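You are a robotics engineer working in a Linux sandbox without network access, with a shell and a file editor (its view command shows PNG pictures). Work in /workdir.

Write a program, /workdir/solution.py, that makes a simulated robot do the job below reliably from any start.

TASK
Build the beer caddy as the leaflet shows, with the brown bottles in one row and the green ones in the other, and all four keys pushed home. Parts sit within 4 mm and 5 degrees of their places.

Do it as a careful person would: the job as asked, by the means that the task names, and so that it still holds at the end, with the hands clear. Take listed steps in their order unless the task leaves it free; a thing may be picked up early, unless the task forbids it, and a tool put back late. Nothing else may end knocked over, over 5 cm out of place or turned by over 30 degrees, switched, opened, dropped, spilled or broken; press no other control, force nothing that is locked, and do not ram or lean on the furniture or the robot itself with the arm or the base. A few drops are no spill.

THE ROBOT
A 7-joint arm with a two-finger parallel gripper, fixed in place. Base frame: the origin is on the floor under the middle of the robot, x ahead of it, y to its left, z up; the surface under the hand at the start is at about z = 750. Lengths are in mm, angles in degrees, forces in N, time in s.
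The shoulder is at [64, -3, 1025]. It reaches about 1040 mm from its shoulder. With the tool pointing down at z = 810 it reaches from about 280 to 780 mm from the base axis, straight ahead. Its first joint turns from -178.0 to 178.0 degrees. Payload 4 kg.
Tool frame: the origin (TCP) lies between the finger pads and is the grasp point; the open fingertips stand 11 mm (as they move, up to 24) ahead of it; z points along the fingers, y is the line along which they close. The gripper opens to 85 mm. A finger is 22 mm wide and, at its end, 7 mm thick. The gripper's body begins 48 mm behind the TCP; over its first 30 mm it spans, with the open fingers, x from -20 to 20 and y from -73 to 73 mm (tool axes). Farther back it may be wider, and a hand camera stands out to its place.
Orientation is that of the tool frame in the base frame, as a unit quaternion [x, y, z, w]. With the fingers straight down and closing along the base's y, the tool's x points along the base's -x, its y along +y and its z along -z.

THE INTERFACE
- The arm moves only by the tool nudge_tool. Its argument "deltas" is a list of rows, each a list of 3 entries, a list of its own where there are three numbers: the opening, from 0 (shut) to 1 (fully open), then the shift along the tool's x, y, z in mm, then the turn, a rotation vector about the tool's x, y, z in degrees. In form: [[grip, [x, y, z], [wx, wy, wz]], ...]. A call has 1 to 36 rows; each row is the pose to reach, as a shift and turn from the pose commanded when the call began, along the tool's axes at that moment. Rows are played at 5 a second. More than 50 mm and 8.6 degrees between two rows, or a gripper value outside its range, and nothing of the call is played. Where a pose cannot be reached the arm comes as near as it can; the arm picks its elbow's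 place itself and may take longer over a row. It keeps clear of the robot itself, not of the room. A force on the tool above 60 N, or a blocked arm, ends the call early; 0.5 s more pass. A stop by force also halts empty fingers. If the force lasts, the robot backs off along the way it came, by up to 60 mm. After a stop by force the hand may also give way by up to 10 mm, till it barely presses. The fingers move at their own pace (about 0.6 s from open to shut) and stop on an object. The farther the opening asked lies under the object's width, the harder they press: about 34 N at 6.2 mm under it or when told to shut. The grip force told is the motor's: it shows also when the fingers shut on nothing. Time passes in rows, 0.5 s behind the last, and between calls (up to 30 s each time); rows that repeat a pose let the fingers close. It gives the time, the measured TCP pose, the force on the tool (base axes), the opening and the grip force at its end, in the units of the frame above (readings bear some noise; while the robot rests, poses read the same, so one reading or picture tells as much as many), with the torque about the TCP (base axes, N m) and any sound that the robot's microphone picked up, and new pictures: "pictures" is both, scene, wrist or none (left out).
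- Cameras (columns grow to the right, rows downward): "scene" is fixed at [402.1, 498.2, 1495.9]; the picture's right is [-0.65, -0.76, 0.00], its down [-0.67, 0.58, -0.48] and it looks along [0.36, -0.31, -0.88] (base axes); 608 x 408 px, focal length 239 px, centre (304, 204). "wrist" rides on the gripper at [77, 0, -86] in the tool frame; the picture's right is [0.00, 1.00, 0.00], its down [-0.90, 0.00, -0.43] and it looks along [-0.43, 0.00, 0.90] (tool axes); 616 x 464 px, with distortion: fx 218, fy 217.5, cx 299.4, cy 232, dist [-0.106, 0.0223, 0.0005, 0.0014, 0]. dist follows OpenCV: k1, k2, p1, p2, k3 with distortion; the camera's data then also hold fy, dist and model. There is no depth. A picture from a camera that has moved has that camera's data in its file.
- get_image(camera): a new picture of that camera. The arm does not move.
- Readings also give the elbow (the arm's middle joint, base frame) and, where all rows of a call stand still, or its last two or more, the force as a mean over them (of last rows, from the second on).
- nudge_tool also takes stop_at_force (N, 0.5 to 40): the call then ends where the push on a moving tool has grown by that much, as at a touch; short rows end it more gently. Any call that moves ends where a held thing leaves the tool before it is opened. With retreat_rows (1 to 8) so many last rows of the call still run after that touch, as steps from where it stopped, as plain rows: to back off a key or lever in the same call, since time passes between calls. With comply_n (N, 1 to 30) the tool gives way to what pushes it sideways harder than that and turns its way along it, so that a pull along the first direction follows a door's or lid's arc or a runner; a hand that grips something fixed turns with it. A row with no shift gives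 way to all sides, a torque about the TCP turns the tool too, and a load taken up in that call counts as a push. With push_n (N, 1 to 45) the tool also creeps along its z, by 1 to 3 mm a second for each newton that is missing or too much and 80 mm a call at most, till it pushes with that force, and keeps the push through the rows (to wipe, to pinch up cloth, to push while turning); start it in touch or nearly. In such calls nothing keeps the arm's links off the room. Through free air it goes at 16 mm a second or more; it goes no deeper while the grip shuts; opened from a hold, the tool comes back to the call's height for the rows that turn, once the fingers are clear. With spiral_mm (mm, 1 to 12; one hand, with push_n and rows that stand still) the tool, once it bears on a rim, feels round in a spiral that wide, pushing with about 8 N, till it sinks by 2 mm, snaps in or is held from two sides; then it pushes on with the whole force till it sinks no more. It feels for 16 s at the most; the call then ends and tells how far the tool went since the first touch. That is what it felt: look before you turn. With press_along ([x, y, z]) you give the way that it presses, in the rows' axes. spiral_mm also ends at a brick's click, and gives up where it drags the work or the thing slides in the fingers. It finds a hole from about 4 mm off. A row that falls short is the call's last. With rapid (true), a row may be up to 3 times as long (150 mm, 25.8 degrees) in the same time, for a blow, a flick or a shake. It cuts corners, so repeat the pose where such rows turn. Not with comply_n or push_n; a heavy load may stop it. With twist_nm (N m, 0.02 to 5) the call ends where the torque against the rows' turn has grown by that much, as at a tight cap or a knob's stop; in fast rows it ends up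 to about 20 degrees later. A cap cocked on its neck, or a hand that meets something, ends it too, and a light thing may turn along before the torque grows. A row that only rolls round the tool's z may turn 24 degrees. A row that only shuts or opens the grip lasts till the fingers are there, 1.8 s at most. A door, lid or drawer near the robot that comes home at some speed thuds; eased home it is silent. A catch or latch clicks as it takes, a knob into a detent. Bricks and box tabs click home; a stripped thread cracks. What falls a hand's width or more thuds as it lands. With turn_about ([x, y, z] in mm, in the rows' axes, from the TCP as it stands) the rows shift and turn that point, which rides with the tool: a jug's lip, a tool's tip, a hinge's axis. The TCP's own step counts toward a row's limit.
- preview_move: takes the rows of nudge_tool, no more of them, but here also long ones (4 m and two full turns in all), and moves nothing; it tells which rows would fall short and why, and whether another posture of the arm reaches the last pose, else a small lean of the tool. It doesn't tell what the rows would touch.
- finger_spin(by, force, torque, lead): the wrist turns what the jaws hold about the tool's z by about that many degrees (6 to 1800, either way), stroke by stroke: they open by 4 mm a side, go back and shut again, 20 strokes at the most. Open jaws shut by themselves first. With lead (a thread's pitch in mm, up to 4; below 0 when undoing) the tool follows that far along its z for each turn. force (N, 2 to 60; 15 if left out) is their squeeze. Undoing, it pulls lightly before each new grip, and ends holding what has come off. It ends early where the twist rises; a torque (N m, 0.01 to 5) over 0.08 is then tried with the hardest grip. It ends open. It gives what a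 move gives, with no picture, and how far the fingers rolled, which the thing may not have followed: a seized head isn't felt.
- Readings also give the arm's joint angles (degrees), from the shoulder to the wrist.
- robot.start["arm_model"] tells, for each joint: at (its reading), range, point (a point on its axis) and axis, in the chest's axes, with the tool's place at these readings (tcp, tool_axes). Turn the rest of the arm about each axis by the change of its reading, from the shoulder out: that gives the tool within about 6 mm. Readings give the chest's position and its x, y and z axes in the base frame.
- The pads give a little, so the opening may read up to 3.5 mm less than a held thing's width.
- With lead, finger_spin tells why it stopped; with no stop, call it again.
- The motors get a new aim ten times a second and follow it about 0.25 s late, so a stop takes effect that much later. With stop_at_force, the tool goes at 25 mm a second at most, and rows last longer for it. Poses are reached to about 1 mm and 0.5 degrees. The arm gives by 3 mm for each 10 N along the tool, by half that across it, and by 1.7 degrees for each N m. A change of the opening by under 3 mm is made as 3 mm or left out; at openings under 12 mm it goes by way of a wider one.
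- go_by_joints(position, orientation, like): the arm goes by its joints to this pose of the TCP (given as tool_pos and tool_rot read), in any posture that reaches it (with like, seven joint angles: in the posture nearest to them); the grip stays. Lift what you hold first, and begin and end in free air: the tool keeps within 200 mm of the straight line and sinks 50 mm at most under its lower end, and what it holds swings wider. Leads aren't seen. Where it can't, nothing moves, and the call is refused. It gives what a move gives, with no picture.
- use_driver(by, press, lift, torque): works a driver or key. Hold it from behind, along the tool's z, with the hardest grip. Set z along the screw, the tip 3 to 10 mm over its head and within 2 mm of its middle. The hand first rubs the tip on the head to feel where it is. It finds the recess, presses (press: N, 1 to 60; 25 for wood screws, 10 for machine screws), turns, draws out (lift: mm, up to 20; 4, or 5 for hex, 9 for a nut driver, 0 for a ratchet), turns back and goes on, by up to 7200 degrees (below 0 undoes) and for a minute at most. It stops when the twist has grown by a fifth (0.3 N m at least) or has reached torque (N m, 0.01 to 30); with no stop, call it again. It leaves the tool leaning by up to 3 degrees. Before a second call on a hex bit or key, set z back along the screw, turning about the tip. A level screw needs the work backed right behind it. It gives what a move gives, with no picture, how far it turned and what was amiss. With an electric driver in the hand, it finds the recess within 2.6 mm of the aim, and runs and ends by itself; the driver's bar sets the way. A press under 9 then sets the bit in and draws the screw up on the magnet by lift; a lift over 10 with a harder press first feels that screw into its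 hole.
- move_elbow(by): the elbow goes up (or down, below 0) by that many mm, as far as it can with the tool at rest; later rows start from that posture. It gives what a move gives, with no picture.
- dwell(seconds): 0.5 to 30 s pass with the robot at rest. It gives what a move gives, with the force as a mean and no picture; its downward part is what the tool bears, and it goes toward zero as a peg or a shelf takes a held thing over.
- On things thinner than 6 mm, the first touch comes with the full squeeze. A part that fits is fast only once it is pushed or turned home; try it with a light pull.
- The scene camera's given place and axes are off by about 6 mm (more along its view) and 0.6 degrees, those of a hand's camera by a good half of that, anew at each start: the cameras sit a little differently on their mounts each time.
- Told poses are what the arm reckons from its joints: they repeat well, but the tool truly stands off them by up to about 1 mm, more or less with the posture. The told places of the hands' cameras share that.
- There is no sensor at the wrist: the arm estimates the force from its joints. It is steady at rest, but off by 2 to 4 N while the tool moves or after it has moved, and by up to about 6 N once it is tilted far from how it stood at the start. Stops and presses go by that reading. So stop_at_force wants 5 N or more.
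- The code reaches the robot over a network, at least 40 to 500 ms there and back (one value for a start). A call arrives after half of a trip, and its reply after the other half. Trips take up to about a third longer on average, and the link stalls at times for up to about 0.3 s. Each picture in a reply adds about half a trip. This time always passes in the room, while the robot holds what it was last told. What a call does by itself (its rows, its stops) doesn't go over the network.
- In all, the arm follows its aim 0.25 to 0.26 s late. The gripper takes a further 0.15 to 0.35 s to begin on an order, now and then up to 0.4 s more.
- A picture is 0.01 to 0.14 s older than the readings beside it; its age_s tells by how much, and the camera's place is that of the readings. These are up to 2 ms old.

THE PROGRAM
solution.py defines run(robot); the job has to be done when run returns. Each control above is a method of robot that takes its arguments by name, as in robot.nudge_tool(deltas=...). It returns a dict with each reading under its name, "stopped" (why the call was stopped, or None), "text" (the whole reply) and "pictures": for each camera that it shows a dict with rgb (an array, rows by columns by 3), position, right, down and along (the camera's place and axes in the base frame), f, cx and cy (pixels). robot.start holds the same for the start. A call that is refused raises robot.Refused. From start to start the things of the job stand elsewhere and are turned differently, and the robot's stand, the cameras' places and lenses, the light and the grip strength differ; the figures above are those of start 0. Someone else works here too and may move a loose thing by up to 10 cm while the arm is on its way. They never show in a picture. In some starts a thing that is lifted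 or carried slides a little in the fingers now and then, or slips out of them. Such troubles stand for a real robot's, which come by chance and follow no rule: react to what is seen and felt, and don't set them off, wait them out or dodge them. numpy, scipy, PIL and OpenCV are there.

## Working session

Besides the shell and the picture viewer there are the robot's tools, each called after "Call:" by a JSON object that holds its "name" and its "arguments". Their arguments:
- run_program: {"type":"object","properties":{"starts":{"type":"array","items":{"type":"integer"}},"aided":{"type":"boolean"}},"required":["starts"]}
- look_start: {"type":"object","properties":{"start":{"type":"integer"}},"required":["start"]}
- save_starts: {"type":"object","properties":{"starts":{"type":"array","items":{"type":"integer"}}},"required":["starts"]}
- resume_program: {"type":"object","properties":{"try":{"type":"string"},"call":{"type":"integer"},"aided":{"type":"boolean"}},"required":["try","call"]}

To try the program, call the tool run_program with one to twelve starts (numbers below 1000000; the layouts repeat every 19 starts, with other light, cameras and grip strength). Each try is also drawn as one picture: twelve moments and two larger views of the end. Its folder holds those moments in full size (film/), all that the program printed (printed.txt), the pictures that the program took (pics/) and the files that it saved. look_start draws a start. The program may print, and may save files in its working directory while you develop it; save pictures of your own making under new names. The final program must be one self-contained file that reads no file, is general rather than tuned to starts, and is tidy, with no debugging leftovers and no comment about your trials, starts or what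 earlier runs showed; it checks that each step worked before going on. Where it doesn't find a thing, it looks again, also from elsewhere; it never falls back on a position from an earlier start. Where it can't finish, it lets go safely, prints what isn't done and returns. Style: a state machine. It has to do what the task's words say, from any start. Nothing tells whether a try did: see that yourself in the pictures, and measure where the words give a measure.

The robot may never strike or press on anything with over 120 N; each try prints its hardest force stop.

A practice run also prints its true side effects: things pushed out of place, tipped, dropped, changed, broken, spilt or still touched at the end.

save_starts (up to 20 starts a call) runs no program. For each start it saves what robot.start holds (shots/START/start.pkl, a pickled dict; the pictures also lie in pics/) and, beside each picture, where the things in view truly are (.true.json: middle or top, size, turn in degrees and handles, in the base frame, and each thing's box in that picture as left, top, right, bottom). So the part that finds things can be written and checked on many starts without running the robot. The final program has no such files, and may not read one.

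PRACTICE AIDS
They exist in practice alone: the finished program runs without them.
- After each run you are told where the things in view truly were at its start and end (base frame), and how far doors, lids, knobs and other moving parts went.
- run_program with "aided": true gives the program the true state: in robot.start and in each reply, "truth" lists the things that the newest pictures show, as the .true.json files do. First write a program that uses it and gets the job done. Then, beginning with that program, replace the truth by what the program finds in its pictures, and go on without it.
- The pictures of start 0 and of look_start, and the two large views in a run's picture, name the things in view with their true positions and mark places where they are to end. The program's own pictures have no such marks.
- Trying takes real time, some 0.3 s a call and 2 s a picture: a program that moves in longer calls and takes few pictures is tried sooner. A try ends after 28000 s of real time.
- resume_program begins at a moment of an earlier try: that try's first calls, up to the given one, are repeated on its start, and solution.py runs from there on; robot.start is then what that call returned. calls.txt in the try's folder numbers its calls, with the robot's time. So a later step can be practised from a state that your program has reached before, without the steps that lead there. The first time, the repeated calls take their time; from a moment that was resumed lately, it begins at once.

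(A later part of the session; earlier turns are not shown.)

```bash
cd /workdir && cat src/d_kinds.py src/f_arm.py
```

```text
# ---------------------------------------------------------------- kinds of parts, and the world

class Kind:
    """A sort of part: its shape, points (colour, points) by which it is known, and the turns that leave it the same."""

    def __init__(self, name, shape, marks, spins=(0, 180)):
        self.name, self.shape, self.marks = name, shape, marks
        self.symmetries = [turn(z=spin) for spin in spins]
        self.grasps = []


def bottle_kind(name, glass, cap):
    body = np.vstack([circle(r, z, 6) for r, z in ((23, 8), (23, 55), (23, 100), (14, 130), (9, 160), (9, 178))])
    return Kind(name, BOTTLE, [(glass, body), (cap, circle(10, 190, 8))], range(0, 360, 15))


floor_kind = Kind("floor", FLOOR, [("wood", np.vstack([box((-90, -30, 30, 90), (-56, -20, 20, 56), [25]),
                                                       box((-130, 130), (-24, 24), [25])]))])
end_kind = Kind("end", END, [("bright", np.vstack([box((-78, -45, 45, 78), [0], (40, 68)), box((-45, 45), [0], [130]),
                                                   box((-28, 0, 28), [0], (170, 215)), box((-18, 18), [0], [258])]))])
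side_kind = Kind("side", SIDE, [("paint", box((-116, -88, 88, 116), [0], (46, 60, 76)))])
long_kind = Kind("long divider", LONG, [("bright", box((-90, -65, -45, -20, 20, 45, 65, 90), [0], (40, 61)))])
short_kind = Kind("short divider", SHORT, [("bright", box((-57, -35, -12, 12, 35, 57), [0], (36, 56)))])
handle_kind = Kind("handle", HANDLE, [("walnut", box((-130, -95, -55, -20, 20, 55, 95, 130), (-7, 7), [13]))])
key_kind = Kind("key", KEY, [("orange", box((-4, 4), (-7, 7), (26, 40)))])
brown_kind = bottle_kind("brown bottle", "amber", "gold")
green_kind = bottle_kind("green bottle", "pale ale", "white")
BOTTLES = (brown_kind, green_kind)

RACK_SLOTS = ([(short_kind, shift(x, RACK_PITCH)) for x in (-80, 80)]
              + [(kind, shift(y=-RACK_PITCH * row))
                 for row, kind in enumerate((long_kind, side_kind, side_kind, end_kind, end_kind))])
HANDLE_REST = shift(z=12)


class Grasp:
    """The tool's pose in a part's frame, given by the middle of the fingertips when the part rests as `rest` says.
    A rough one serves for stopovers only."""

    def __init__(self, tip, heading, pitch, width, cost, gap=8.0, rough=False, rest=np.eye(4)):
        self.hold = inv(rest) @ hand_pose(tip, heading, pitch) @ shift(z=-fingertip(width))
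        self.width, self.cost, self.rough = width, cost, rough
        self.opening = int(min(width + 2 * gap, 85))

    def depth(self, shape):
        """How far the part reaches in between the pads, where 5 mm of their width bear on it."""
        back = np.arange(0.5, 24)
        pads = box((self.width / 2 - 0.3, 0.3 - self.width / 2), np.arange(-10.5, 11), fingertip(self.width) - back)[:, (1, 0, 2)]
        borne = (shape.distance(carry(self.hold, pads)) < 0).reshape(2, -1, len(back)).sum(1) >= 5
        return np.max(back * borne, 1).min()


def edge_grasps(z, width, xs, gap=8.0):
    """Grasps of a panel's top edge. From the first of the places along it, the camera sees the panel's corners best."""
    return [Grasp((x, 0, z), 0, pitch, width, abs(x - xs[0]) / 20 + abs(pitch) / 12, gap) for x in xs for pitch in PITCHES]


def key_grasps():
    """Grasps across either side of the head: in its middle, and keeping off the planes of one face and of the shoulder.
    Rough ones take a key that stands on its head or lies in a tight spot, across or from end to end."""
    grasps = []

    def add(tip, lean, width, cost, rest, gap=6.0, rough=False):
        pair = [Grasp(tip, 180, lean, width, cost, gap, rough, rest), Grasp(tip, 0, -lean, width, cost + 0.2, gap, rough, rest)]
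        depth = pair[0].depth(KEY)
        for grasp in pair if depth > 3 else ():
            grasp.cost += 4 * ramp(depth, 7.5, 3)
            grasps.append(grasp)

    for upright, width, half in ((np.eye(4), 22, 7), (turn(z=90), 14, 11)):
        for lean in (0, 15, 25, 32, 40, 50, 60, 70, 80, 90):
            sin, cos = np.sin(np.radians(lean)), np.cos(np.radians(lean))
            add((2.5 - half + 11 * cos, 0, 24.5 + 11 * sin), lean, width, 0.6, upright)
            if lean < 45:
                add((-7 * sin, 0, 33 - 7 * cos), lean, width, 0.0, upright)
        for lean in (125, 140, 160, 180):
            sin, cos = np.sin(np.radians(lean)), np.cos(np.radians(lean))
            add((2.5 - half - 11 * cos, 0, 41.5 - 11 * sin), lean, width, 1.5, upright, rough=True)
        for above, gap in itertools.product((2.5, 9.5 if half == 7 else 12.5), (6, 3.5)):
            cost = 2 + (6 - gap) / 2 + above / 8
            for lean, z in itertools.product((70, 90, 110), (26, 33, 40)):
                out = above - half + 11 * abs(np.cos(np.radians(lean)))
                add((out, 0, z), lean, width, cost + abs(z - 33) / 10, upright, gap, True)
            for lean in (0, 15, -15):
                across = turn(z=90) @ turn(y=-90) @ shift(z=-22) @ upright
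                add((0, 0, above - half + 11 * abs(np.sin(np.radians(lean)))), lean, 44, cost + 1, across, gap, True)
    return grasps


PITCHES = (0, 12, -12, 24, -24, 36, -36)
floor_kind.grasps = [Grasp((x + 12 * way * np.sin(np.radians(pitch)), 0, 10), 90 - 90 * way, pitch, 60, abs(pitch) / 15)
                     for x in (-117, 117) for way in (1, -1) for pitch in PITCHES]
end_kind.grasps = [Grasp((x + 19 * np.sin(np.radians(pitch)), 0, z - 19 * np.cos(np.radians(pitch))), 0, pitch, 12,
                         abs(pitch) / 15 + cost) for x, z, cost in ((0, 249, 0), (-13, 255, 1), (13, 255, 1)) for pitch in PITCHES]
side_kind.grasps = edge_grasps(52, 9, (62, 0))
long_kind.grasps = edge_grasps(41, 6, (0, 15, -15))
short_kind.grasps = edge_grasps(38, 6, (-19, 19), 5.0)
BEHIND_MIDDLE = [Grasp((-28 + pitch / 5, 0, -1), 0, pitch, 22, abs(pitch - 24) / 5) for pitch in (0, 12, 18, 24, 30)]
NEAR_TIP = [Grasp((-70, 0, -1), heading, 0, 22, cost) for heading, cost in ((0, 0), (180, 0.5))]
handle_kind.grasps = BEHIND_MIDDLE + NEAR_TIP
key_kind.grasps = key_grasps()
BY_THE_NECK = [Grasp((14 * np.sin(np.radians(pitch)), 0, 176 - 14 * np.cos(np.radians(pitch))), 0, pitch, 28, cost, 12)
               for pitch, cost in ((12, 0), (0, 0.6), (24, 0.8), (36, 1.8), (-12, 3))]
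brown_kind.grasps = green_kind.grasps = BY_THE_NECK + [
    Grasp((-12 * np.sin(np.radians(lean)), 0, 78 - 12 * np.cos(np.radians(lean))), 0, -lean, 55, 3, 12)
    for lean in (60, 75, 90, 105, 120)]


class Thing:
    """A part and where it is; once built in, `seat` is its pose on the caddy's floor."""

    def __init__(self, kind, pose):
        self.kind, self.shape, self.pose, self.seat = kind, kind.shape, pose, None

    @property
    def middle(self):
        return carry(self.pose, self.shape.centre)


def swayed(seat, sway):
    """A seat on the caddy's floor, when the handle and its keys stand `sway` off the middle."""
    return shift(x=sway) @ seat if seat[2, 3] > 200 else seat


class World:
    def __init__(self):
        self.rack = self.tray = self.leaflet = self.floor = self.site = self.table = None
        self.things, self.sway = [], 0.0

    def fixtures(self):
        found = [(RACK, self.rack), (TRAY, self.tray), (LEAFLET, self.leaflet), (PEDESTAL, np.eye(4))]
        return [(shape, T) for shape, T in found if T is not None]

    def bodies(self, without=()):
        return self.fixtures() + [(t.shape, t.pose) for t in self.things if t not in without]

    def loose(self, kind=None):
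        return [t for t in self.things if t.seat is None and kind in (None, t.kind)]

    def built(self, kind=None):
        return [t for t in self.things if t.seat is not None and kind in (None, t.kind)]

    def astray(self):
        """Whether the bare floor has yet to be taken to the site."""
        apart = norm(carry(self.floor.pose, FLOOR.corners)[:, None] - carry(self.site, FLOOR.corners)).min(1).max()
        return len(self.built()) == 1 and bool(apart > 10)

    def set_caddy(self, pose, sway=None):
        self.sway = self.sway if sway is None else sway
        for thing in self.built():
            thing.pose = pose @ swayed(thing.seat, self.sway)

    def ground(self, point):
        """The height of the table or board under a point."""
        for shape, T in ((RACK, self.rack), (TRAY, self.tray)):
            if T is not None:
                local = carry(inv(T), point)[:2]
                if np.all((local > shape.low[:2]) & (local < shape.high[:2])):
                    return TABLE + BOARD
        return TABLE


# ---------------------------------------------------------------- the arm

SHOULDER = np.array([60.0, 0.0, 1025.0])
UPPER_ARM, FOREARM, HAND_LENGTH = 420.8, 314.3, 309.5
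ROLL_LIMIT = 168.0
FULL_OPENING = 85.0


def joint_angles(T):
    """The joint angles of the elbow-up arm at a tool pose, and the room that it has to its reach (about degrees)."""
    wrist = T[:3, 3] - HAND_LENGTH * T[:3, 2] - SHOULDER
    reach = min((norm(wrist) - 242) / 2, (722 - norm(wrist)) / 2, (norm(wrist[:2]) - 150) / 2)
    span = np.clip(norm(wrist), 242, 722)
    bend = np.arccos((span ** 2 - UPPER_ARM ** 2 - FOREARM ** 2) / (2 * UPPER_ARM * FOREARM))
    lean = np.arccos(wrist[2] / norm(wrist)) - np.arcsin(FOREARM * np.sin(bend) / span)
    R = (turn(z=bearing(wrist)) @ turn(y=np.degrees(lean + bend)))[:3, :3].T @ T[:3, :3] * (-1, -1, 1)
    return np.degrees([np.arctan2(wrist[1], wrist[0]), lean, 0.0, bend, -np.arctan2(R[1, 2], R[0, 2]),
                       np.arccos(np.clip(R[2, 2], -1, 1)), -np.arctan2(R[2, 1], -R[2, 0])]), reach


def posture(T):
    """For the elbow-up arm at a tool pose: room to its limits (about degrees), the last joint's angle, the elbow."""
    (swing, lean, _, _, twist, nod, roll), reach = joint_angles(T)
    swing, lean = np.radians([swing, lean])
    elbow = SHOULDER + UPPER_ARM * np.array([np.sin(lean) * np.cos(swing), np.sin(lean) * np.sin(swing), np.cos(lean)])
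    return min(reach, 140 - abs(twist), nod - 10, 114 - nod), roll, elbow


def reach_room(poses, roll=None):
    """The least room to the arm's limits along some poses. Given the last joint's angle now, the first pose is the
    present one, and the way is only asked not to lead farther beyond a limit than that is."""
    least, allowance = 99.0, None
    for T in poses:
        room, angle, _ = posture(T)
        start = roll is not None and allowance is None
        roll = angle if roll is None else roll + wrap(angle - roll)
        rooms = np.array([room, ROLL_LIMIT - abs(roll)])
        if allowance is None:
            allowance = np.maximum(0.0, 6.0 - rooms) * start
        least = min(least, np.min(rooms + allowance))
        if least < 0:
            break
    return least


def blend(A, B, fractions, winding=0):
    """Poses between A and B. The turn about the upright takes `winding` extra rounds."""
    change = Rotation.from_matrix(B[:3, :3] @ A[:3, :3].T).as_quat()
    roll = wrap(2 * np.degrees(np.arctan2(change[2], change[3]))) + 360 * winding
    rest = unscrew(inv(turn(z=roll) @ A) @ B)[3:]
    poses = []
    for f in fractions:
        T = turn(z=roll * f) @ A @ turn(*rest * f)
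        T[:3, 3] = A[:3, 3] + f * (B[:3, 3] - A[:3, 3])
        poses.append(T)
    return poses


def leg(A, B, step=40.0, winding=0, degrees=8.0):
    """Evenly spaced poses from A (left out) to B, no farther apart than a row may be."""
    probe = blend(A, B, (0.0, 0.01), winding)
    angle = 100 * norm(unscrew(inv(probe[0]) @ probe[1])[3:])
    count = max(1, int(np.ceil(max(norm(B[:3, 3] - A[:3, 3]) / step, angle / degrees) - 1e-6)))
    return blend(A, B, np.arange(1, count + 1) / count, winding)


def chain(poses, step):
    return poses[:1] + [T for A, B in zip(poses, poses[1:]) for T in leg(A, B, step)]


class Arm:
    """Moves the tool to poses in the base frame, and keeps the newest readings.

    Rows count from the commanded pose, which the robot doesn't tell; `aim` is a running estimate of it.
    """

    def __init__(self, robot):
        self.robot, self.camera = robot, Camera()
        self.opening = FULL_OPENING
        self.read(robot.start)
        self.forget_aim()
        self.camera.place = inv(self.pose) @ self.view().told

    def read(self, reply):
        self.reply = reply
        self.pose = shift(*reply["tool_pos"])
        self.pose[:3, :3] = Rotation.from_quat(reply["tool_rot"]).as_matrix()
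        self.force = np.array(reply["ft_force"], float)
        self.width = float(reply["gripper_width"])
        self.roll = float(reply["joint angles"][-1])

    def forget_aim(self):
        self.aim, self.doubt = self.pose.copy(), np.array([3.0, 0.4]) ** 2

    def learn_aim(self):
        """Draws the estimate toward the measured pose; for a tool that touches nothing."""
        gain = self.doubt / (self.doubt + np.array([0.4, 0.08]) ** 2)
        self.aim = self.aim @ screw(np.repeat(gain, 3) * unscrew(inv(self.aim) @ self.pose))
        self.doubt = (1 - gain) * self.doubt + np.array([0.15, 0.02]) ** 2

    def play(self, poses, opening=None, free=False, **options):
        """Plays the poses as rows. Returns False if the arm was stopped or fell short."""
        if opening is not None:
            self.opening = float(np.clip(opening, 0, FULL_OPENING))
        for first in range(0, len(poses), 36):
            batch = poses[first:first + 36]
            rows = [unscrew(inv(self.aim) @ T) for T in batch]
            self.read(self.robot.nudge_tool(
                deltas=[[self.opening / FULL_OPENING, row[:3].tolist(), row[3:].tolist()] for row in rows],
                pictures="none", **options))
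            self.fell_short = "out of reach" in self.reply["text"]
            if self.reply["stopped"] or self.fell_short:
                self.forget_aim()
                return False
            self.doubt[0] += self.doubt[1] * np.radians(norm(rows[-1][:3])) ** 2
            self.aim = batch[-1].copy()
        if free:
            self.learn_aim()
        return True

    def move(self, *goals, step=40.0, **options):
        return self.play(chain([self.aim, *goals], step)[1:] + [goals[-1]], **options)

    def lift_elbow(self):
        """The elbow sinks sideways as the hand rolls; this brings it back up."""
        sag = posture(self.pose)[2][2] - self.reply["elbow"][2]
        if sag > 35:
            self.read(self.robot.move_elbow(by=float(sag)))
            self.doubt += np.array([0.7, 0.1]) ** 2
            self.learn_aim()

    def twisted(self):
        """Whether the upper arm is bent back over the first joint, or the wrist is flipped; both limit the reach."""
        angles = self.reply["joint angles"]
        return abs(wrap(angles[0] - joint_angles(self.pose)[0][0])) > 75 or angles[5] < 0

    def untwist(self, height):
        goal = hand_pose((*self.aim[:2, 3] * 480 / norm(self.aim[:2, 3]), height), bearing(self.aim[:3, 3]) - 90)
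        self.read(self.robot.go_by_joints(position=goal[:3, 3].tolist(), like=joint_angles(goal)[0].tolist(),
                                          orientation=Rotation.from_matrix(goal[:3, :3]).as_quat().tolist()))
        self.forget_aim()

    def give(self, force):
        """How far the arm gives way to a force."""
        along = self.pose[:3, 2]
        return 0.15 * (force + along * (along @ force))

    def grip(self, opening):
        self.play([self.aim], opening)
        self.doubt[0] += 1.0

    def view(self):
        return View(self.robot.get_image(camera="wrist")["pictures"]["wrist"], self.camera, self.pose.copy(), self.width)
```

```bash
cd /workdir && cat src/e_find.py
```

```text
# ---------------------------------------------------------------- finding things

class Chart:
    """Level maps of the table's surroundings, as a set of views shows them."""

    def __init__(self, views, low=(190, -750), high=(1050, 750), cell=3.0):
        self.views, self.low, self.cell = views, np.array(low, float), cell
        self.grid = np.stack(np.meshgrid(np.arange(low[0], high[0], cell), np.arange(low[1], high[1], cell)), -1)
        self.maps = {}

    def level(self, colour, z):
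        if (colour, z) not in self.maps:
            points = np.dstack([self.grid, np.full(self.grid.shape[:2], z)])
            self.maps[colour, z] = evidence(self.views, colour, points, 0.04 * len(self.views)).astype(np.float32)
        return self.maps[colour, z]

    def match(self, pattern, yaw=0.0):
        """The pattern's score at each cell. A pattern lists (colour, height, weight, points in x and y)."""
        score = 0.0
        for colour, z, weight, points in pattern:
            cells = np.round(points[:, :2] @ turn(z=yaw)[:2, :2].T / self.cell).astype(int)
            half = np.abs(cells).max()
            kernel = np.zeros((2 * half + 1, 2 * half + 1), np.float32)
            np.add.at(kernel, (cells[:, 1] + half, cells[:, 0] + half), weight / len(cells))
            score = score + cv2.filter2D(self.level(colour, z), -1, kernel, borderType=cv2.BORDER_CONSTANT)
        return score

    def peaks(self, pattern, yaws=(0.0,), count=1, apart=40.0):
        """The best places of a pattern: (score, x, y, yaw)."""
        scores = np.array([self.match(pattern, yaw) for yaw in yaws])
        best, found = scores.max(0), []
        for _ in range(count):
            row, column = np.unravel_index(best.argmax(), best.shape)
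            found.append((best[row, column], *self.grid[row, column], yaws[scores[:, row, column].argmax()]))
            best[norm(self.grid - self.grid[row, column]) < apart] = -9
        return found


def outline_pattern(colour, placed, z, base, rim=12.0):
    """The cut through some shapes at a height has the colour, and a rim round it hasn't."""
    points = box(np.arange(-200, 201, 3), np.arange(-200, 201, 3), [z])
    distance = np.min([shape.distance(carry(inv(T), points)) for shape, T in placed], 0)
    return [(colour, base + z, 1.0, points[distance < 0.1]),
            (colour, base + z, -1.0, points[(distance > 3) & (distance < 3 + rim)])]


def carry_all(poses, points):
    return points @ poses[:, :3, :3].transpose(0, 2, 1) + poses[:, None, :3, 3]


class Block:
    """A box of one material. Its spots lie all over it, each with its share of a face along that face's normal."""

    def __init__(self, colour, worth, centre, size, count):
        self.colour, self.centre, self.half = colour, np.array(centre, float), np.array(size) / 2
        steps = (np.arange(count) + 0.5) / count - 0.5
        spots = np.vstack([np.roll(box((-0.5, 0.5), steps, steps), axis, 1) for axis in range(3)])
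        self.spots, self.areas = self.centre + spots * size, worth * np.trunc(2 * spots) * np.prod(size) / size / count ** 2

    def hides(self, points, sights):
        """For each line of sight, which of the points lie behind the box."""
        ends = [(self.centre + side * self.half - points) / (sights[:, None] + 1e-9) for side in (1, -1)]
        return np.maximum(np.minimum(*ends).max(2), 0) < np.maximum(*ends).min(2)


KEY_HEAD = np.array([0.0, 0.0, 33.0])
KEY_BLOCKS = Block("orange", 1.0, KEY_HEAD, (14, 22, 22), 4), Block("shank", 0.6, (0, 0, 11.5), (13, 9, 21.5), 3)


def key_likeness(views, poses):
    """The area of a key's outline that has its colours, less the area that hasn't, in units of its head."""
    total, weight = 0.0, 0.1
    for view in views:
        sight = view.eye - carry(poses[0], KEY_HEAD)
        sights = sight / norm(sight) @ poses[:, :3, :3]
        shown = sample(view.unmasked, view.pixels(carry(poses[0], KEY_BLOCKS[0].spots))).mean() ** 2
        for block, other in (KEY_BLOCKS, KEY_BLOCKS[::-1]) if shown > 0.1 else ():
            pixels = view.pixels(carry_all(poses, block.spots))
            agreement = (2 * view.tint(block.colour, pixels) - 1) * sample(view.unmasked, pixels)
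            areas = np.maximum(sights @ block.areas.T, 0) * ~other.hides(block.spots, sights)
            total = total + shown * np.sum(agreement * areas, 1) / 550
        weight += shown
    return total / weight + np.zeros(len(poses))


def likeness(views, kind, poses):
    """For each pose of a part, how well its marks show their colours (0 to 1)."""
    poses = np.asarray(poses).reshape(-1, 4, 4)
    if kind is key_kind:
        return key_likeness(views, poses)
    total = 0.0
    for colour, points in kind.marks:
        total = total + evidence(views, colour, carry_all(poses, points)).mean(1) * len(points)
    return total / sum(len(points) for _, points in kind.marks)


def poses_from(values):
    poses = np.tile(np.eye(4), (len(values), 1, 1))
    poses[:, :3, :3], poses[:, :3, 3] = Rotation.from_rotvec(values[:, 3:], degrees=True).as_matrix(), values[:, :3]
    return poses


def settle(views, kind, pose, leeway, tries=150):
    """Varies a pose along and about the base axes till the part's colours agree best."""
    pivot = shift(*carry(pose, KEY_HEAD if kind is key_kind else kind.shape.centre))
    chance = np.random.default_rng(0)
    mean, spread = np.zeros(6), np.array(leeway, float)
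    for _ in range(5):
        values = mean + spread * chance.standard_normal((tries, 6))
        best = values[np.argsort(-likeness(views, kind, pivot @ poses_from(values) @ inv(pivot) @ pose))[:tries // 12]]
        mean, spread = best.mean(0), np.minimum(1.2 * best.std(0), spread)
    pose = pivot @ screw(mean) @ inv(pivot) @ pose
    return likeness(views, kind, pose)[0], pose


def fit_pose(views, placed, pose, leeway, others=(), reaches=(5, 3, 2, 2)):
    """Fits a rigid group of shapes by its edges, shifting and turning it along and about the base axes."""
    pivot = shift(*carry(pose @ placed[0][1], placed[0][0].centre))
    free = np.flatnonzero(leeway)

    def moved(values):
        full = np.zeros(6)
        full[free] = values
        return pivot @ screw(full) @ inv(pivot) @ pose

    fit = fit_edges(views, lambda values, _: [(shape, moved(values) @ T) for shape, T in placed],
                    np.array(leeway, float)[free], reaches, others, group=len(placed))
    fit.pose = moved(fit.values)
    return fit


def level_leeway(mm, degrees):
    return mm, mm, 0, 0, 0, degrees


def alone(shape):
    return [(shape, np.eye(4))]


def calibrate(views, floor, reaches, others=()):
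    """Finds the correction of the camera's place together with the floor's pose. Returns that pose."""
    def moved(values):
        return floor @ flat(values[6], values[7], 0, values[8])

    fit = fit_edges(views, lambda values, _: [(FLOOR, moved(values))], (5, 5, 5, 0.6, 0.6, 0.6, 5, 5, 4), reaches, others,
                    mount=lambda values: screw(values[:6]), start=np.r_[unscrew(views[0].camera.mount), 0, 0, 0])
    return moved(fit.values) if fit.share > 0.3 else None


def spot_floor(chart):
    score, x, y, yaw = chart.peaks(outline_pattern("wood", alone(FLOOR), 25, TABLE), np.arange(0, 180, 4))[0]
    return flat(x, y, TABLE, yaw) if score > 0.4 else None


def find_rack(chart):
    panels = [(kind.shape, T) for kind, T in RACK_SLOTS]
    pale = [(kind.shape, T) for kind, T in RACK_SLOTS if kind is not side_kind]
    base = TABLE + BOARD
    pattern = outline_pattern("bright", pale[:3], 50, base, 20) + outline_pattern("bright", pale[3:], 200, base, 30)
    pattern.append(("table", base, -1.0, box((-150, -135, 135, 150), np.arange(-190, 20, 10), [0])))
    pattern.append(("table", base, 1.0, box((-175, 175), np.arange(-190, 60, 10), [0])))
    score, x, y, yaw = chart.peaks(pattern, np.arange(-45, 46, 3))[0]
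    fit = max((fit_pose(chart.views, panels + alone(RACK), flat(x, y, base, yaw) @ shift(y=across), level_leeway(5, 3), (),
                        (6, 4, 3, 2)) for across in (0, 5, -5, 10, -10)), key=lambda fit: fit.merit)
    return fit.pose if score > 1.0 and fit.share > 0.35 else None


def find_tray(chart):
    base = TABLE + BOARD
    xs, ys = np.arange(-150, 151, 10), np.arange(-70, 181, 10)
    pattern = outline_pattern("wood", alone(Shape(TRAY.solids[1:5])), 23, base) + [
        ("table", base, -1.0, np.vstack([box(xs, (-72, 182), [0]), box((-150, 150), ys, [0])])),
        ("table", base, 1.0, np.vstack([box(xs, (-90, 200), [0]), box((-168, 168), ys, [0])]))]
    score, x, y, yaw = chart.peaks(pattern, np.arange(-45, 46, 3))[0]
    fit = max((fit_pose(chart.views, alone(TRAY), flat(x + dx, y + dy, base, yaw), level_leeway(4, 3), (), (4, 3, 2, 2))
               for dx, dy in ((0, 0), (5, 0), (-5, 0), (0, 5), (0, -5))), key=lambda fit: fit.merit)
    return fit.pose if score > 0.6 else None


def find_leaflet(chart):
    def band(z, xs):
        return box(xs, [LEAFLET_SLOPE * z], [0])

    wide = np.arange(-200, 201, 10)
    pattern = [("white", TABLE + 12, 1.0, band(12, wide)), ("white", TABLE, -1.0, box(wide, (-8, -16), [0])),
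               ("white", TABLE + 220, 0.5, band(220, wide)), ("white", TABLE + 120, 1.0, band(120, (-202, -190, 190, 202))),
               ("white", TABLE + 120, -1.0, band(120, (-230, -220, 220, 230)))]
    score, x, y, yaw = chart.peaks(pattern, np.arange(-140, -39, 2))[0]
    return flat(x, y, TABLE, yaw) if score > 1.0 else None


def find_table(chart):
    """The room over the table's top."""
    green = cv2.morphologyEx((chart.level("table", TABLE) > 0.6).astype(np.uint8), cv2.MORPH_OPEN, np.ones((7, 7)))
    outline = cv2.approxPolyDP(cv2.convexHull(cv2.findNonZero(green)), 1.0, True)[:, 0] * chart.cell + chart.low
    return Shape([np.array([(x, y, z) for x, y in outline for z in (0, 2 * TABLE)])])


def lying(kind, centre, yaw, roll=0.0):
    """A bottle or key on its side, with its head or neck along yaw."""
    return shift(*centre) @ turn(z=yaw) @ turn(y=90) @ turn(z=roll) @ shift(*-kind.shape.centre)


def refit_bottle(views, kind, pose, others=()):
    if tilt_of(pose) < 45:
        return fit_pose(views, alone(BOTTLE), pose, (4, 4, 0, 0, 0, 0), others, (4, 3, 2, 2))
    return fit_pose(views, alone(BOTTLE), pose, (5, 5, 4, 4, 4, 4), others, (6, 4, 3, 2))


def find_bottles(chart, world, kind, count):
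    """Poses of up to `count` loose bottles of a kind, standing or lying."""
    (glass, _), (cap, _) = kind.marks
    views, starts = chart.views, []
    standing = [(cap, TABLE + 195, 1.0, circle(7, 0)), (cap, TABLE + 195, -0.7, circle(24, 0)),
                (glass, TABLE + 150, 0.7, circle(6, 0)), (glass, TABLE + 70, 0.7, circle(15, 0))]
    for _, x, y, _ in chart.peaks(standing, count=count + 3):
        starts.append(settle(views, kind, shift(x, y, world.ground((x, y, 0))), (4, 4, 0, 0, 0, 0), tries=60)[1])
    on_its_side = outline_pattern(glass, [(BOTTLE, lying(kind, (0, 0, 0), 0))], 0, TABLE + 30)
    for _, x, y, yaw in chart.peaks(on_its_side, np.arange(0, 360, 10), 3, 70):
        starts.append(settle(views, kind, lying(kind, (x, y, world.ground((x, y, 0)) + 27.6), yaw), (3, 3, 3, 3, 3, 3))[1])
    offers = []
    for start in starts:
        fit = refit_bottle(views, kind, start)
        offers.append((likeness(views, kind, fit.pose)[0] * min(fit.share, fit.count / 250), fit.pose))
    found, axis = [], box([0], [0], np.arange(20, 181, 10))
    taken = [(t.shape, t.pose) for t in world.built()] + world.fixtures()
    for score, pose in sorted(offers, key=lambda offer: -offer[0]):
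        free = all(shape.distance(carry(inv(T) @ pose, axis)).min() > 4 for shape, T in taken + found)
        if score > 0.2 and free and len(found) < count:
            found.append((BOTTLE, pose))
    return [pose for _, pose in found]


def fit_key(views, world, head):
    """Tries the ways a key can rest or lean near a point, and returns the best score and pose."""
    ground, offers = world.ground(head), []
    others = [(shape, T) for shape, T in world.bodies() if shape is not KEY]
    rests = [(np.eye(4), ground + 33, 180), (turn(y=90), ground + 7, 360), (turn(x=90), ground + 11, 360),
             (turn(x=180), ground + 11, 180)]
    if ground > TABLE and norm(carry(world.tray, SOCKETS)[:, :2] - head[:2]).min() < 12:
        rests[0] = np.eye(4), ground + SOCKET_TOP + 11, 180

    def offer(start, search, leeway, handicap):
        fit = fit_pose(views, alone(KEY), settle(views, key_kind, start, search)[1], leeway, others, (2, 1.5))
        gap = Space([(shape, T) for shape, T in others if shape is not TRAY or handicap]).clearance(carry(fit.pose, KEY.surface), 9)
        handicap += 0.04 * max(0, -1 - gap, (gap - 2) * (handicap > 0)) + 0.1 * (fit.pose[2, 2] < -0.7)
        offers.append((0.7 * likeness(views, key_kind, fit.pose)[0] + 0.5 * fit.share - handicap, fit.pose))

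    def orange_spot(heights):
        around, lump = box(np.arange(-14, 15, 2), np.arange(-14, 15, 2), heights), box((-6, 6), (-6, 6), (-6, 6))
        spots = around + (head[0], head[1], 0)
        return spots[(evidence(views, "orange", spots[:, None] + lump).mean(1) - 0.004 * norm(around[:, :2])).argmax()]

    for rest, z, period in rests:
        x, y, _ = orange_spot([z])
        tried = [flat(x + dx, y + dy, z, yaw) @ rest @ shift(*-KEY_HEAD)
                 for yaw in range(0, period, 15) for dx in (-2, 0, 2) for dy in (-2, 0, 2)]
        offer(tried[likeness(views, key_kind, tried).argmax()], level_leeway(1.5, 8), level_leeway(1.5, 6), 0.0)
    turns = poses_from(np.c_[np.zeros((1500, 3)), Rotation.random(1500, 0).as_rotvec(degrees=True)])
    tried = shift(*orange_spot(np.arange(TABLE + 7, ground + 40, 2))) @ turns @ shift(*-KEY_HEAD)
    leaning = [*tried[np.argsort(-likeness(views, key_kind, tried))[:5]]]
    for start in leaning + [pose for _, pose in sorted(offers, key=lambda offer: -offer[0])[:3]]:
        offer(start, (2, 2, 3, 12, 12, 12), (1.5, 1.5, 1.5, 6, 6, 6), 0.07)
    return max(offers, key=lambda offer: offer[0])


def find_keys(chart, world, count):
    """Poses of up to `count` loose keys."""
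    offers = []
    for z in TABLE + np.arange(8, 45, 9):
        pattern = [("orange", z, 1.0, circle(4, 0, 6)), ("orange", z, -1.0, circle(21, 0, 16))]
        offers += [(score, np.array([x, y, z])) for score, x, y, _ in chart.peaks(pattern, count=8, apart=18)]
    found, tried = [], [carry(t.pose, KEY_HEAD) for t in world.built(key_kind)]
    for score, head in sorted(offers, key=lambda offer: -offer[0]):
        if score > 0.55 and all(norm((head - other) * (1, 1, 0.4)) > 17 for other in tried) and len(found) <= count:
            fit, pose = fit_key(chart.views, world, head)
            if all(norm(carry(pose, KEY_HEAD) - other) > 12 for other in tried):
                found.append((score + fit, pose))
            tried += [head, carry(pose, KEY_HEAD)]
    return [pose for _, pose in sorted(found, key=lambda offer: -offer[0])[:count]]


def refit(views, world, thing):
    """Fits a loose part near its last pose. The fit's `found` tells whether the part is there."""
    others = world.bodies([thing])
    resting = np.abs(thing.pose[2, :3]).max() > 0.999
    if thing.kind in BOTTLES:
        fit = refit_bottle(views, thing.kind, thing.pose, others)
    elif thing.kind is key_kind:
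        leeway = level_leeway(2, 5) if resting else (1.5, 1.5, 1, 3, 3, 3)
        fit = fit_pose(views, alone(KEY), thing.pose, leeway, others, (4, 3, 2, 2))
    else:
        leeway = level_leeway(3, 1.5) if resting else (2, 2, 1, 1, 1, 1)
        fit = fit_pose(views, alone(thing.shape), thing.pose, leeway, others, (6, 4, 3, 2))
    fit.found = fit.share > (0.4 if thing.kind in BOTTLES else 0.5) and fit.count > 12
    return fit


class Sighting:
    """The edges of a held part, just where a picture shows them, in the tool's frame. It serves as a shape in fits."""
    centre, radius = np.zeros(3), -np.inf

    def __init__(self, view, shape, held, others):
        fit = fit_edges([view], lambda values, _: [(shape, view.tool @ screw(values) @ held)],
                        (1, 0.5, 1, 0.3, 0.7, 0.5), (4, 3, 2), others)
        pose = view.tool @ screw(fit.values) @ held
        points, ways = shape.edges(carry(inv(pose), view.eye))
        points, ways = carry(pose, points), ways @ pose[:3, :3].T
        pixels, _, contrast = find_edges(view, points, ways, 2.0)
        shown = view.sees(points, [(shape, pose)] + others) & (contrast > 7)
        points = view.eye + view.rays(pixels) * norm(points - view.eye)[:, None]
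        self.points, self.ways = carry(inv(view.tool), points[shown]), ways[shown] @ view.tool[:3, :3]

    def edges(self, eye):
        return self.points, self.ways

    def move(self, change):
        self.points, self.ways = carry(change, self.points), self.ways @ change[:3, :3].T


def fit_slide(view, sighting, kind, held, width):
    """Whether a part has slid down and swivelled between the pads since it was sighted. The fit's `change` is that
    move in the tool's frame, or None. The edges that run from pad to pad tell most. A bottle that swivels shows
    rims that were hidden."""
    down = -view.tool[2, :3]
    pads = shift(z=fingertip(width) - 11) @ turn(y=np.degrees(np.arctan2(down[0], down[2])))
    aside = 2.0 if kind in BOTTLES + (key_kind,) else 0.6
    placed = alone(sighting) + [(LABELLED_BOTTLE, held)] * (kind in BOTTLES)

    def fit_from(slide, swivel, leeway):
        def change(values):
            return pads @ screw(values + (0, 0, slide, 0, swivel, 0)) @ inv(pads)

        fit = fit_edges([view], lambda values, _: [(shape, view.tool @ change(values) @ T) for shape, T in placed],
                        leeway, (5, 3, 2, 1.5))
        fit.change = change(fit.values)
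        weights = 1 + 3 * (np.abs(fit.ways @ view.tool[:3, 1]) > (0.8 if kind in BOTTLES else 0.95))
        fit.merit = (np.sum((fit.borne_out - 0.4) * weights) / np.sqrt(len(placed) ** 2 * len(sighting.points) + 1)
                     - slide / 40 - abs(swivel) / 30 - 0.3 * max(0, -1 - slide - fit.values[2]))
        return fit

    still = fit_from(0, 0, (0.7, 0.4, 0.7, 0.2, 0.3, 0.2))
    still.change = None
    still.merit += 1.5
    slid = [fit_from(slide, sign * swivel, (aside, 0.3, 3, 0.3, 2.5, 0.3))
            for slide in (0, 4, 8, 12, 17) for swivel in (0, 3, 6, 9, 13, 17, 21) for sign in (1, -1)[:1 + (swivel > 0)]]
    return max([still] + slid, key=lambda fit: fit.merit)


def fit_with_caddy(views, world, thing, place, leeway, starts=((0, 0, 0, 0, 0, 0),), pushes=()):
    """Fits six values of a part, whose pose is place(values, view, caddy, sway), together with the caddy's pose, the
    handle's sway and the lean of each end. Of several starts for the part, and for how far the caddy was pushed
    along its length, the one that the pictures bear out best wins."""
    built = [t for t in world.built() if t is not thing and t.kind not in BOTTLES]
    ends, others = world.built(end_kind), world.bodies(built + [thing])

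    def caddy(values):
        return levelled(world.floor.pose) @ flat(*values[6:10]), world.sway + values[10]

    def layout(values, view):
        pose, sway = caddy(values)
        leans = {end: turn(x=lean) for end, lean in zip(ends, values[11:])}
        return [(thing.shape, place(values[:6], view, pose, sway))] + [
            (t.shape, pose @ swayed(t.seat, sway) @ leans.get(t, np.eye(4))) for t in built]

    def fit_from(part, push=0, sway=0):
        start = np.r_[part, push, 0, 0, 0, sway, np.zeros(len(ends))]
        fit = fit_edges(views, lambda values, view: layout(values + start, view),
                        np.r_[leeway, 3, 3, 0.5, 1.5, 2, [0.3] * len(ends)], (6, 4, 3, 2, 2), others)
        fit.values = fit.values + start
        fit.caddy, fit.sway = caddy(fit.values)
        fit.merit -= (5 + norm(start)) * start.any()
        return fit

    fits = [fit_from(start) for start in starts] + [fit_from(starts[0], push) for push in pushes]
    if any(t.kind is handle_kind for t in built):
        fits += [fit_from(starts[0], 0, sway) for sway in (3, -3, 6, -6, 9, -9, 12, -12)]
    return max(fits, key=lambda fit: fit.merit)


def fit_hold(view, world, thing, held, leeway, pushes=()):
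    """Fits a part's pose in the hand, close to where it is thought to be."""
    fit = fit_with_caddy([view], world, thing, lambda values, *_: view.tool @ screw(values) @ held,
                         leeway * np.array([1.5, 0.3, 1.2, 0.2, 0.6, 0.3]), pushes=pushes)
    fit.held = screw(fit.values[:6]) @ held
    return fit


def fit_seat(views, world, thing, along):
    """Fits how far a part is off its seat, in the caddy's axes; it may have stopped short on its way along a direction.
    The fit's `error` is that as a share of what the task allows."""
    def place(values, _, caddy, sway):
        seat = swayed(thing.seat, world.sway if thing.kind is handle_kind else sway)
        pivot = shift(*carry(seat, thing.shape.centre))
        return caddy @ pivot @ screw(values) @ inv(pivot) @ seat

    shortfalls = (0, 3, -3, 6, -6, 10) if thing.kind is handle_kind else (0, 4, 8, 14, 22)
    starts = [np.r_[-short * along, 0, 0, 0] for short in shortfalls]
    starts += [np.array([0, -12.5 * side, -2.5, 27 * side, 0, 0]) for side in (1, -1) if thing.kind is long_kind]
    fit = fit_with_caddy(views, world, thing, place, (2, 2, 2, 1.5, 1.5, 1.5), starts)
    fit.pose = place(fit.values[:6], None, fit.caddy, fit.sway)
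    fit.error = max(norm(fit.values[:3]) / 4, norm(fit.values[3:6]) / 5)
    if thing.kind is handle_kind:
        fit.error = max(norm(fit.values[1:3]) / 4, norm(fit.values[3:6]) / 3)
    return fit


def locate_caddy(chart, world):
    """Finds what is built so far, where it was or elsewhere."""
    placed = [(t.shape, swayed(t.seat, world.sway)) for t in world.built() if t.kind not in BOTTLES]
    others, before = world.bodies(world.things), levelled(world.floor.pose)
    pattern = outline_pattern("wood", alone(FLOOR), 25, TABLE) if len(placed) < 5 else []
    for z in (100, 200) if len(placed) > 1 else ():
        pattern += outline_pattern("bright", [(END, t.seat) for t in world.built(end_kind)], z, TABLE, 25)
    spots = chart.peaks(pattern, np.arange(0, 360 if len(placed) == 2 else 180, 4), 3)
    starts = [before] + [flat(x, y, TABLE, yaw + spin) for _, x, y, yaw in spots for spin in (0, 180)]
    fits = [fit_pose(chart.views, placed, T, level_leeway(4, 3), others, (8, 6, 4, 3, 2)) for T in starts
            if len(placed) == 1 or abs(wrap(yaw_of(T) - yaw_of(before))) < 90]
    best = max(fits, key=lambda fit: fit.share)
    if best.share > 0.3:
        world.set_caddy(min((best.pose @ spin for spin in floor_kind.symmetries),
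                            key=lambda T: abs(wrap(yaw_of(T) - yaw_of(before)))))
    return best.share > 0.3


def find_panel(chart, world, thing):
    """The pose of a loose panel or of the handle, or None."""
    others = world.bodies([thing])
    fits = [fit_pose(chart.views, alone(thing.shape), thing.pose @ shift(x, y), level_leeway(2, 0.5), others, (3, 2, 2))
            for x in (0, 5, -5, 10, -10, 16, -16) for y in (0, 5, -5)]
    best = max(fits, key=lambda fit: fit.merit)
    return best.pose if best.share > 0.4 else None


def take_stock(chart, world):
    """Finds the loose bottles and keys anew."""
    world.things = [t for t in world.things if t.seat is not None or t.kind not in BOTTLES + (key_kind,)]
    for kind in BOTTLES:
        world.things += [Thing(kind, T) for T in find_bottles(chart, world, kind, 3 - len(world.built(kind)))]
    hiding = [(t.shape, t.pose) for t in world.things if t.kind in BOTTLES]
    hiding += [(LEAFLET, world.leaflet)] * (world.leaflet is not None)
    uncovered = Chart([view.ignoring(hiding) for view in chart.views])
    world.things += [Thing(key_kind, T) for T in find_keys(uncovered, world, 4 - len(world.built(key_kind)))]
```

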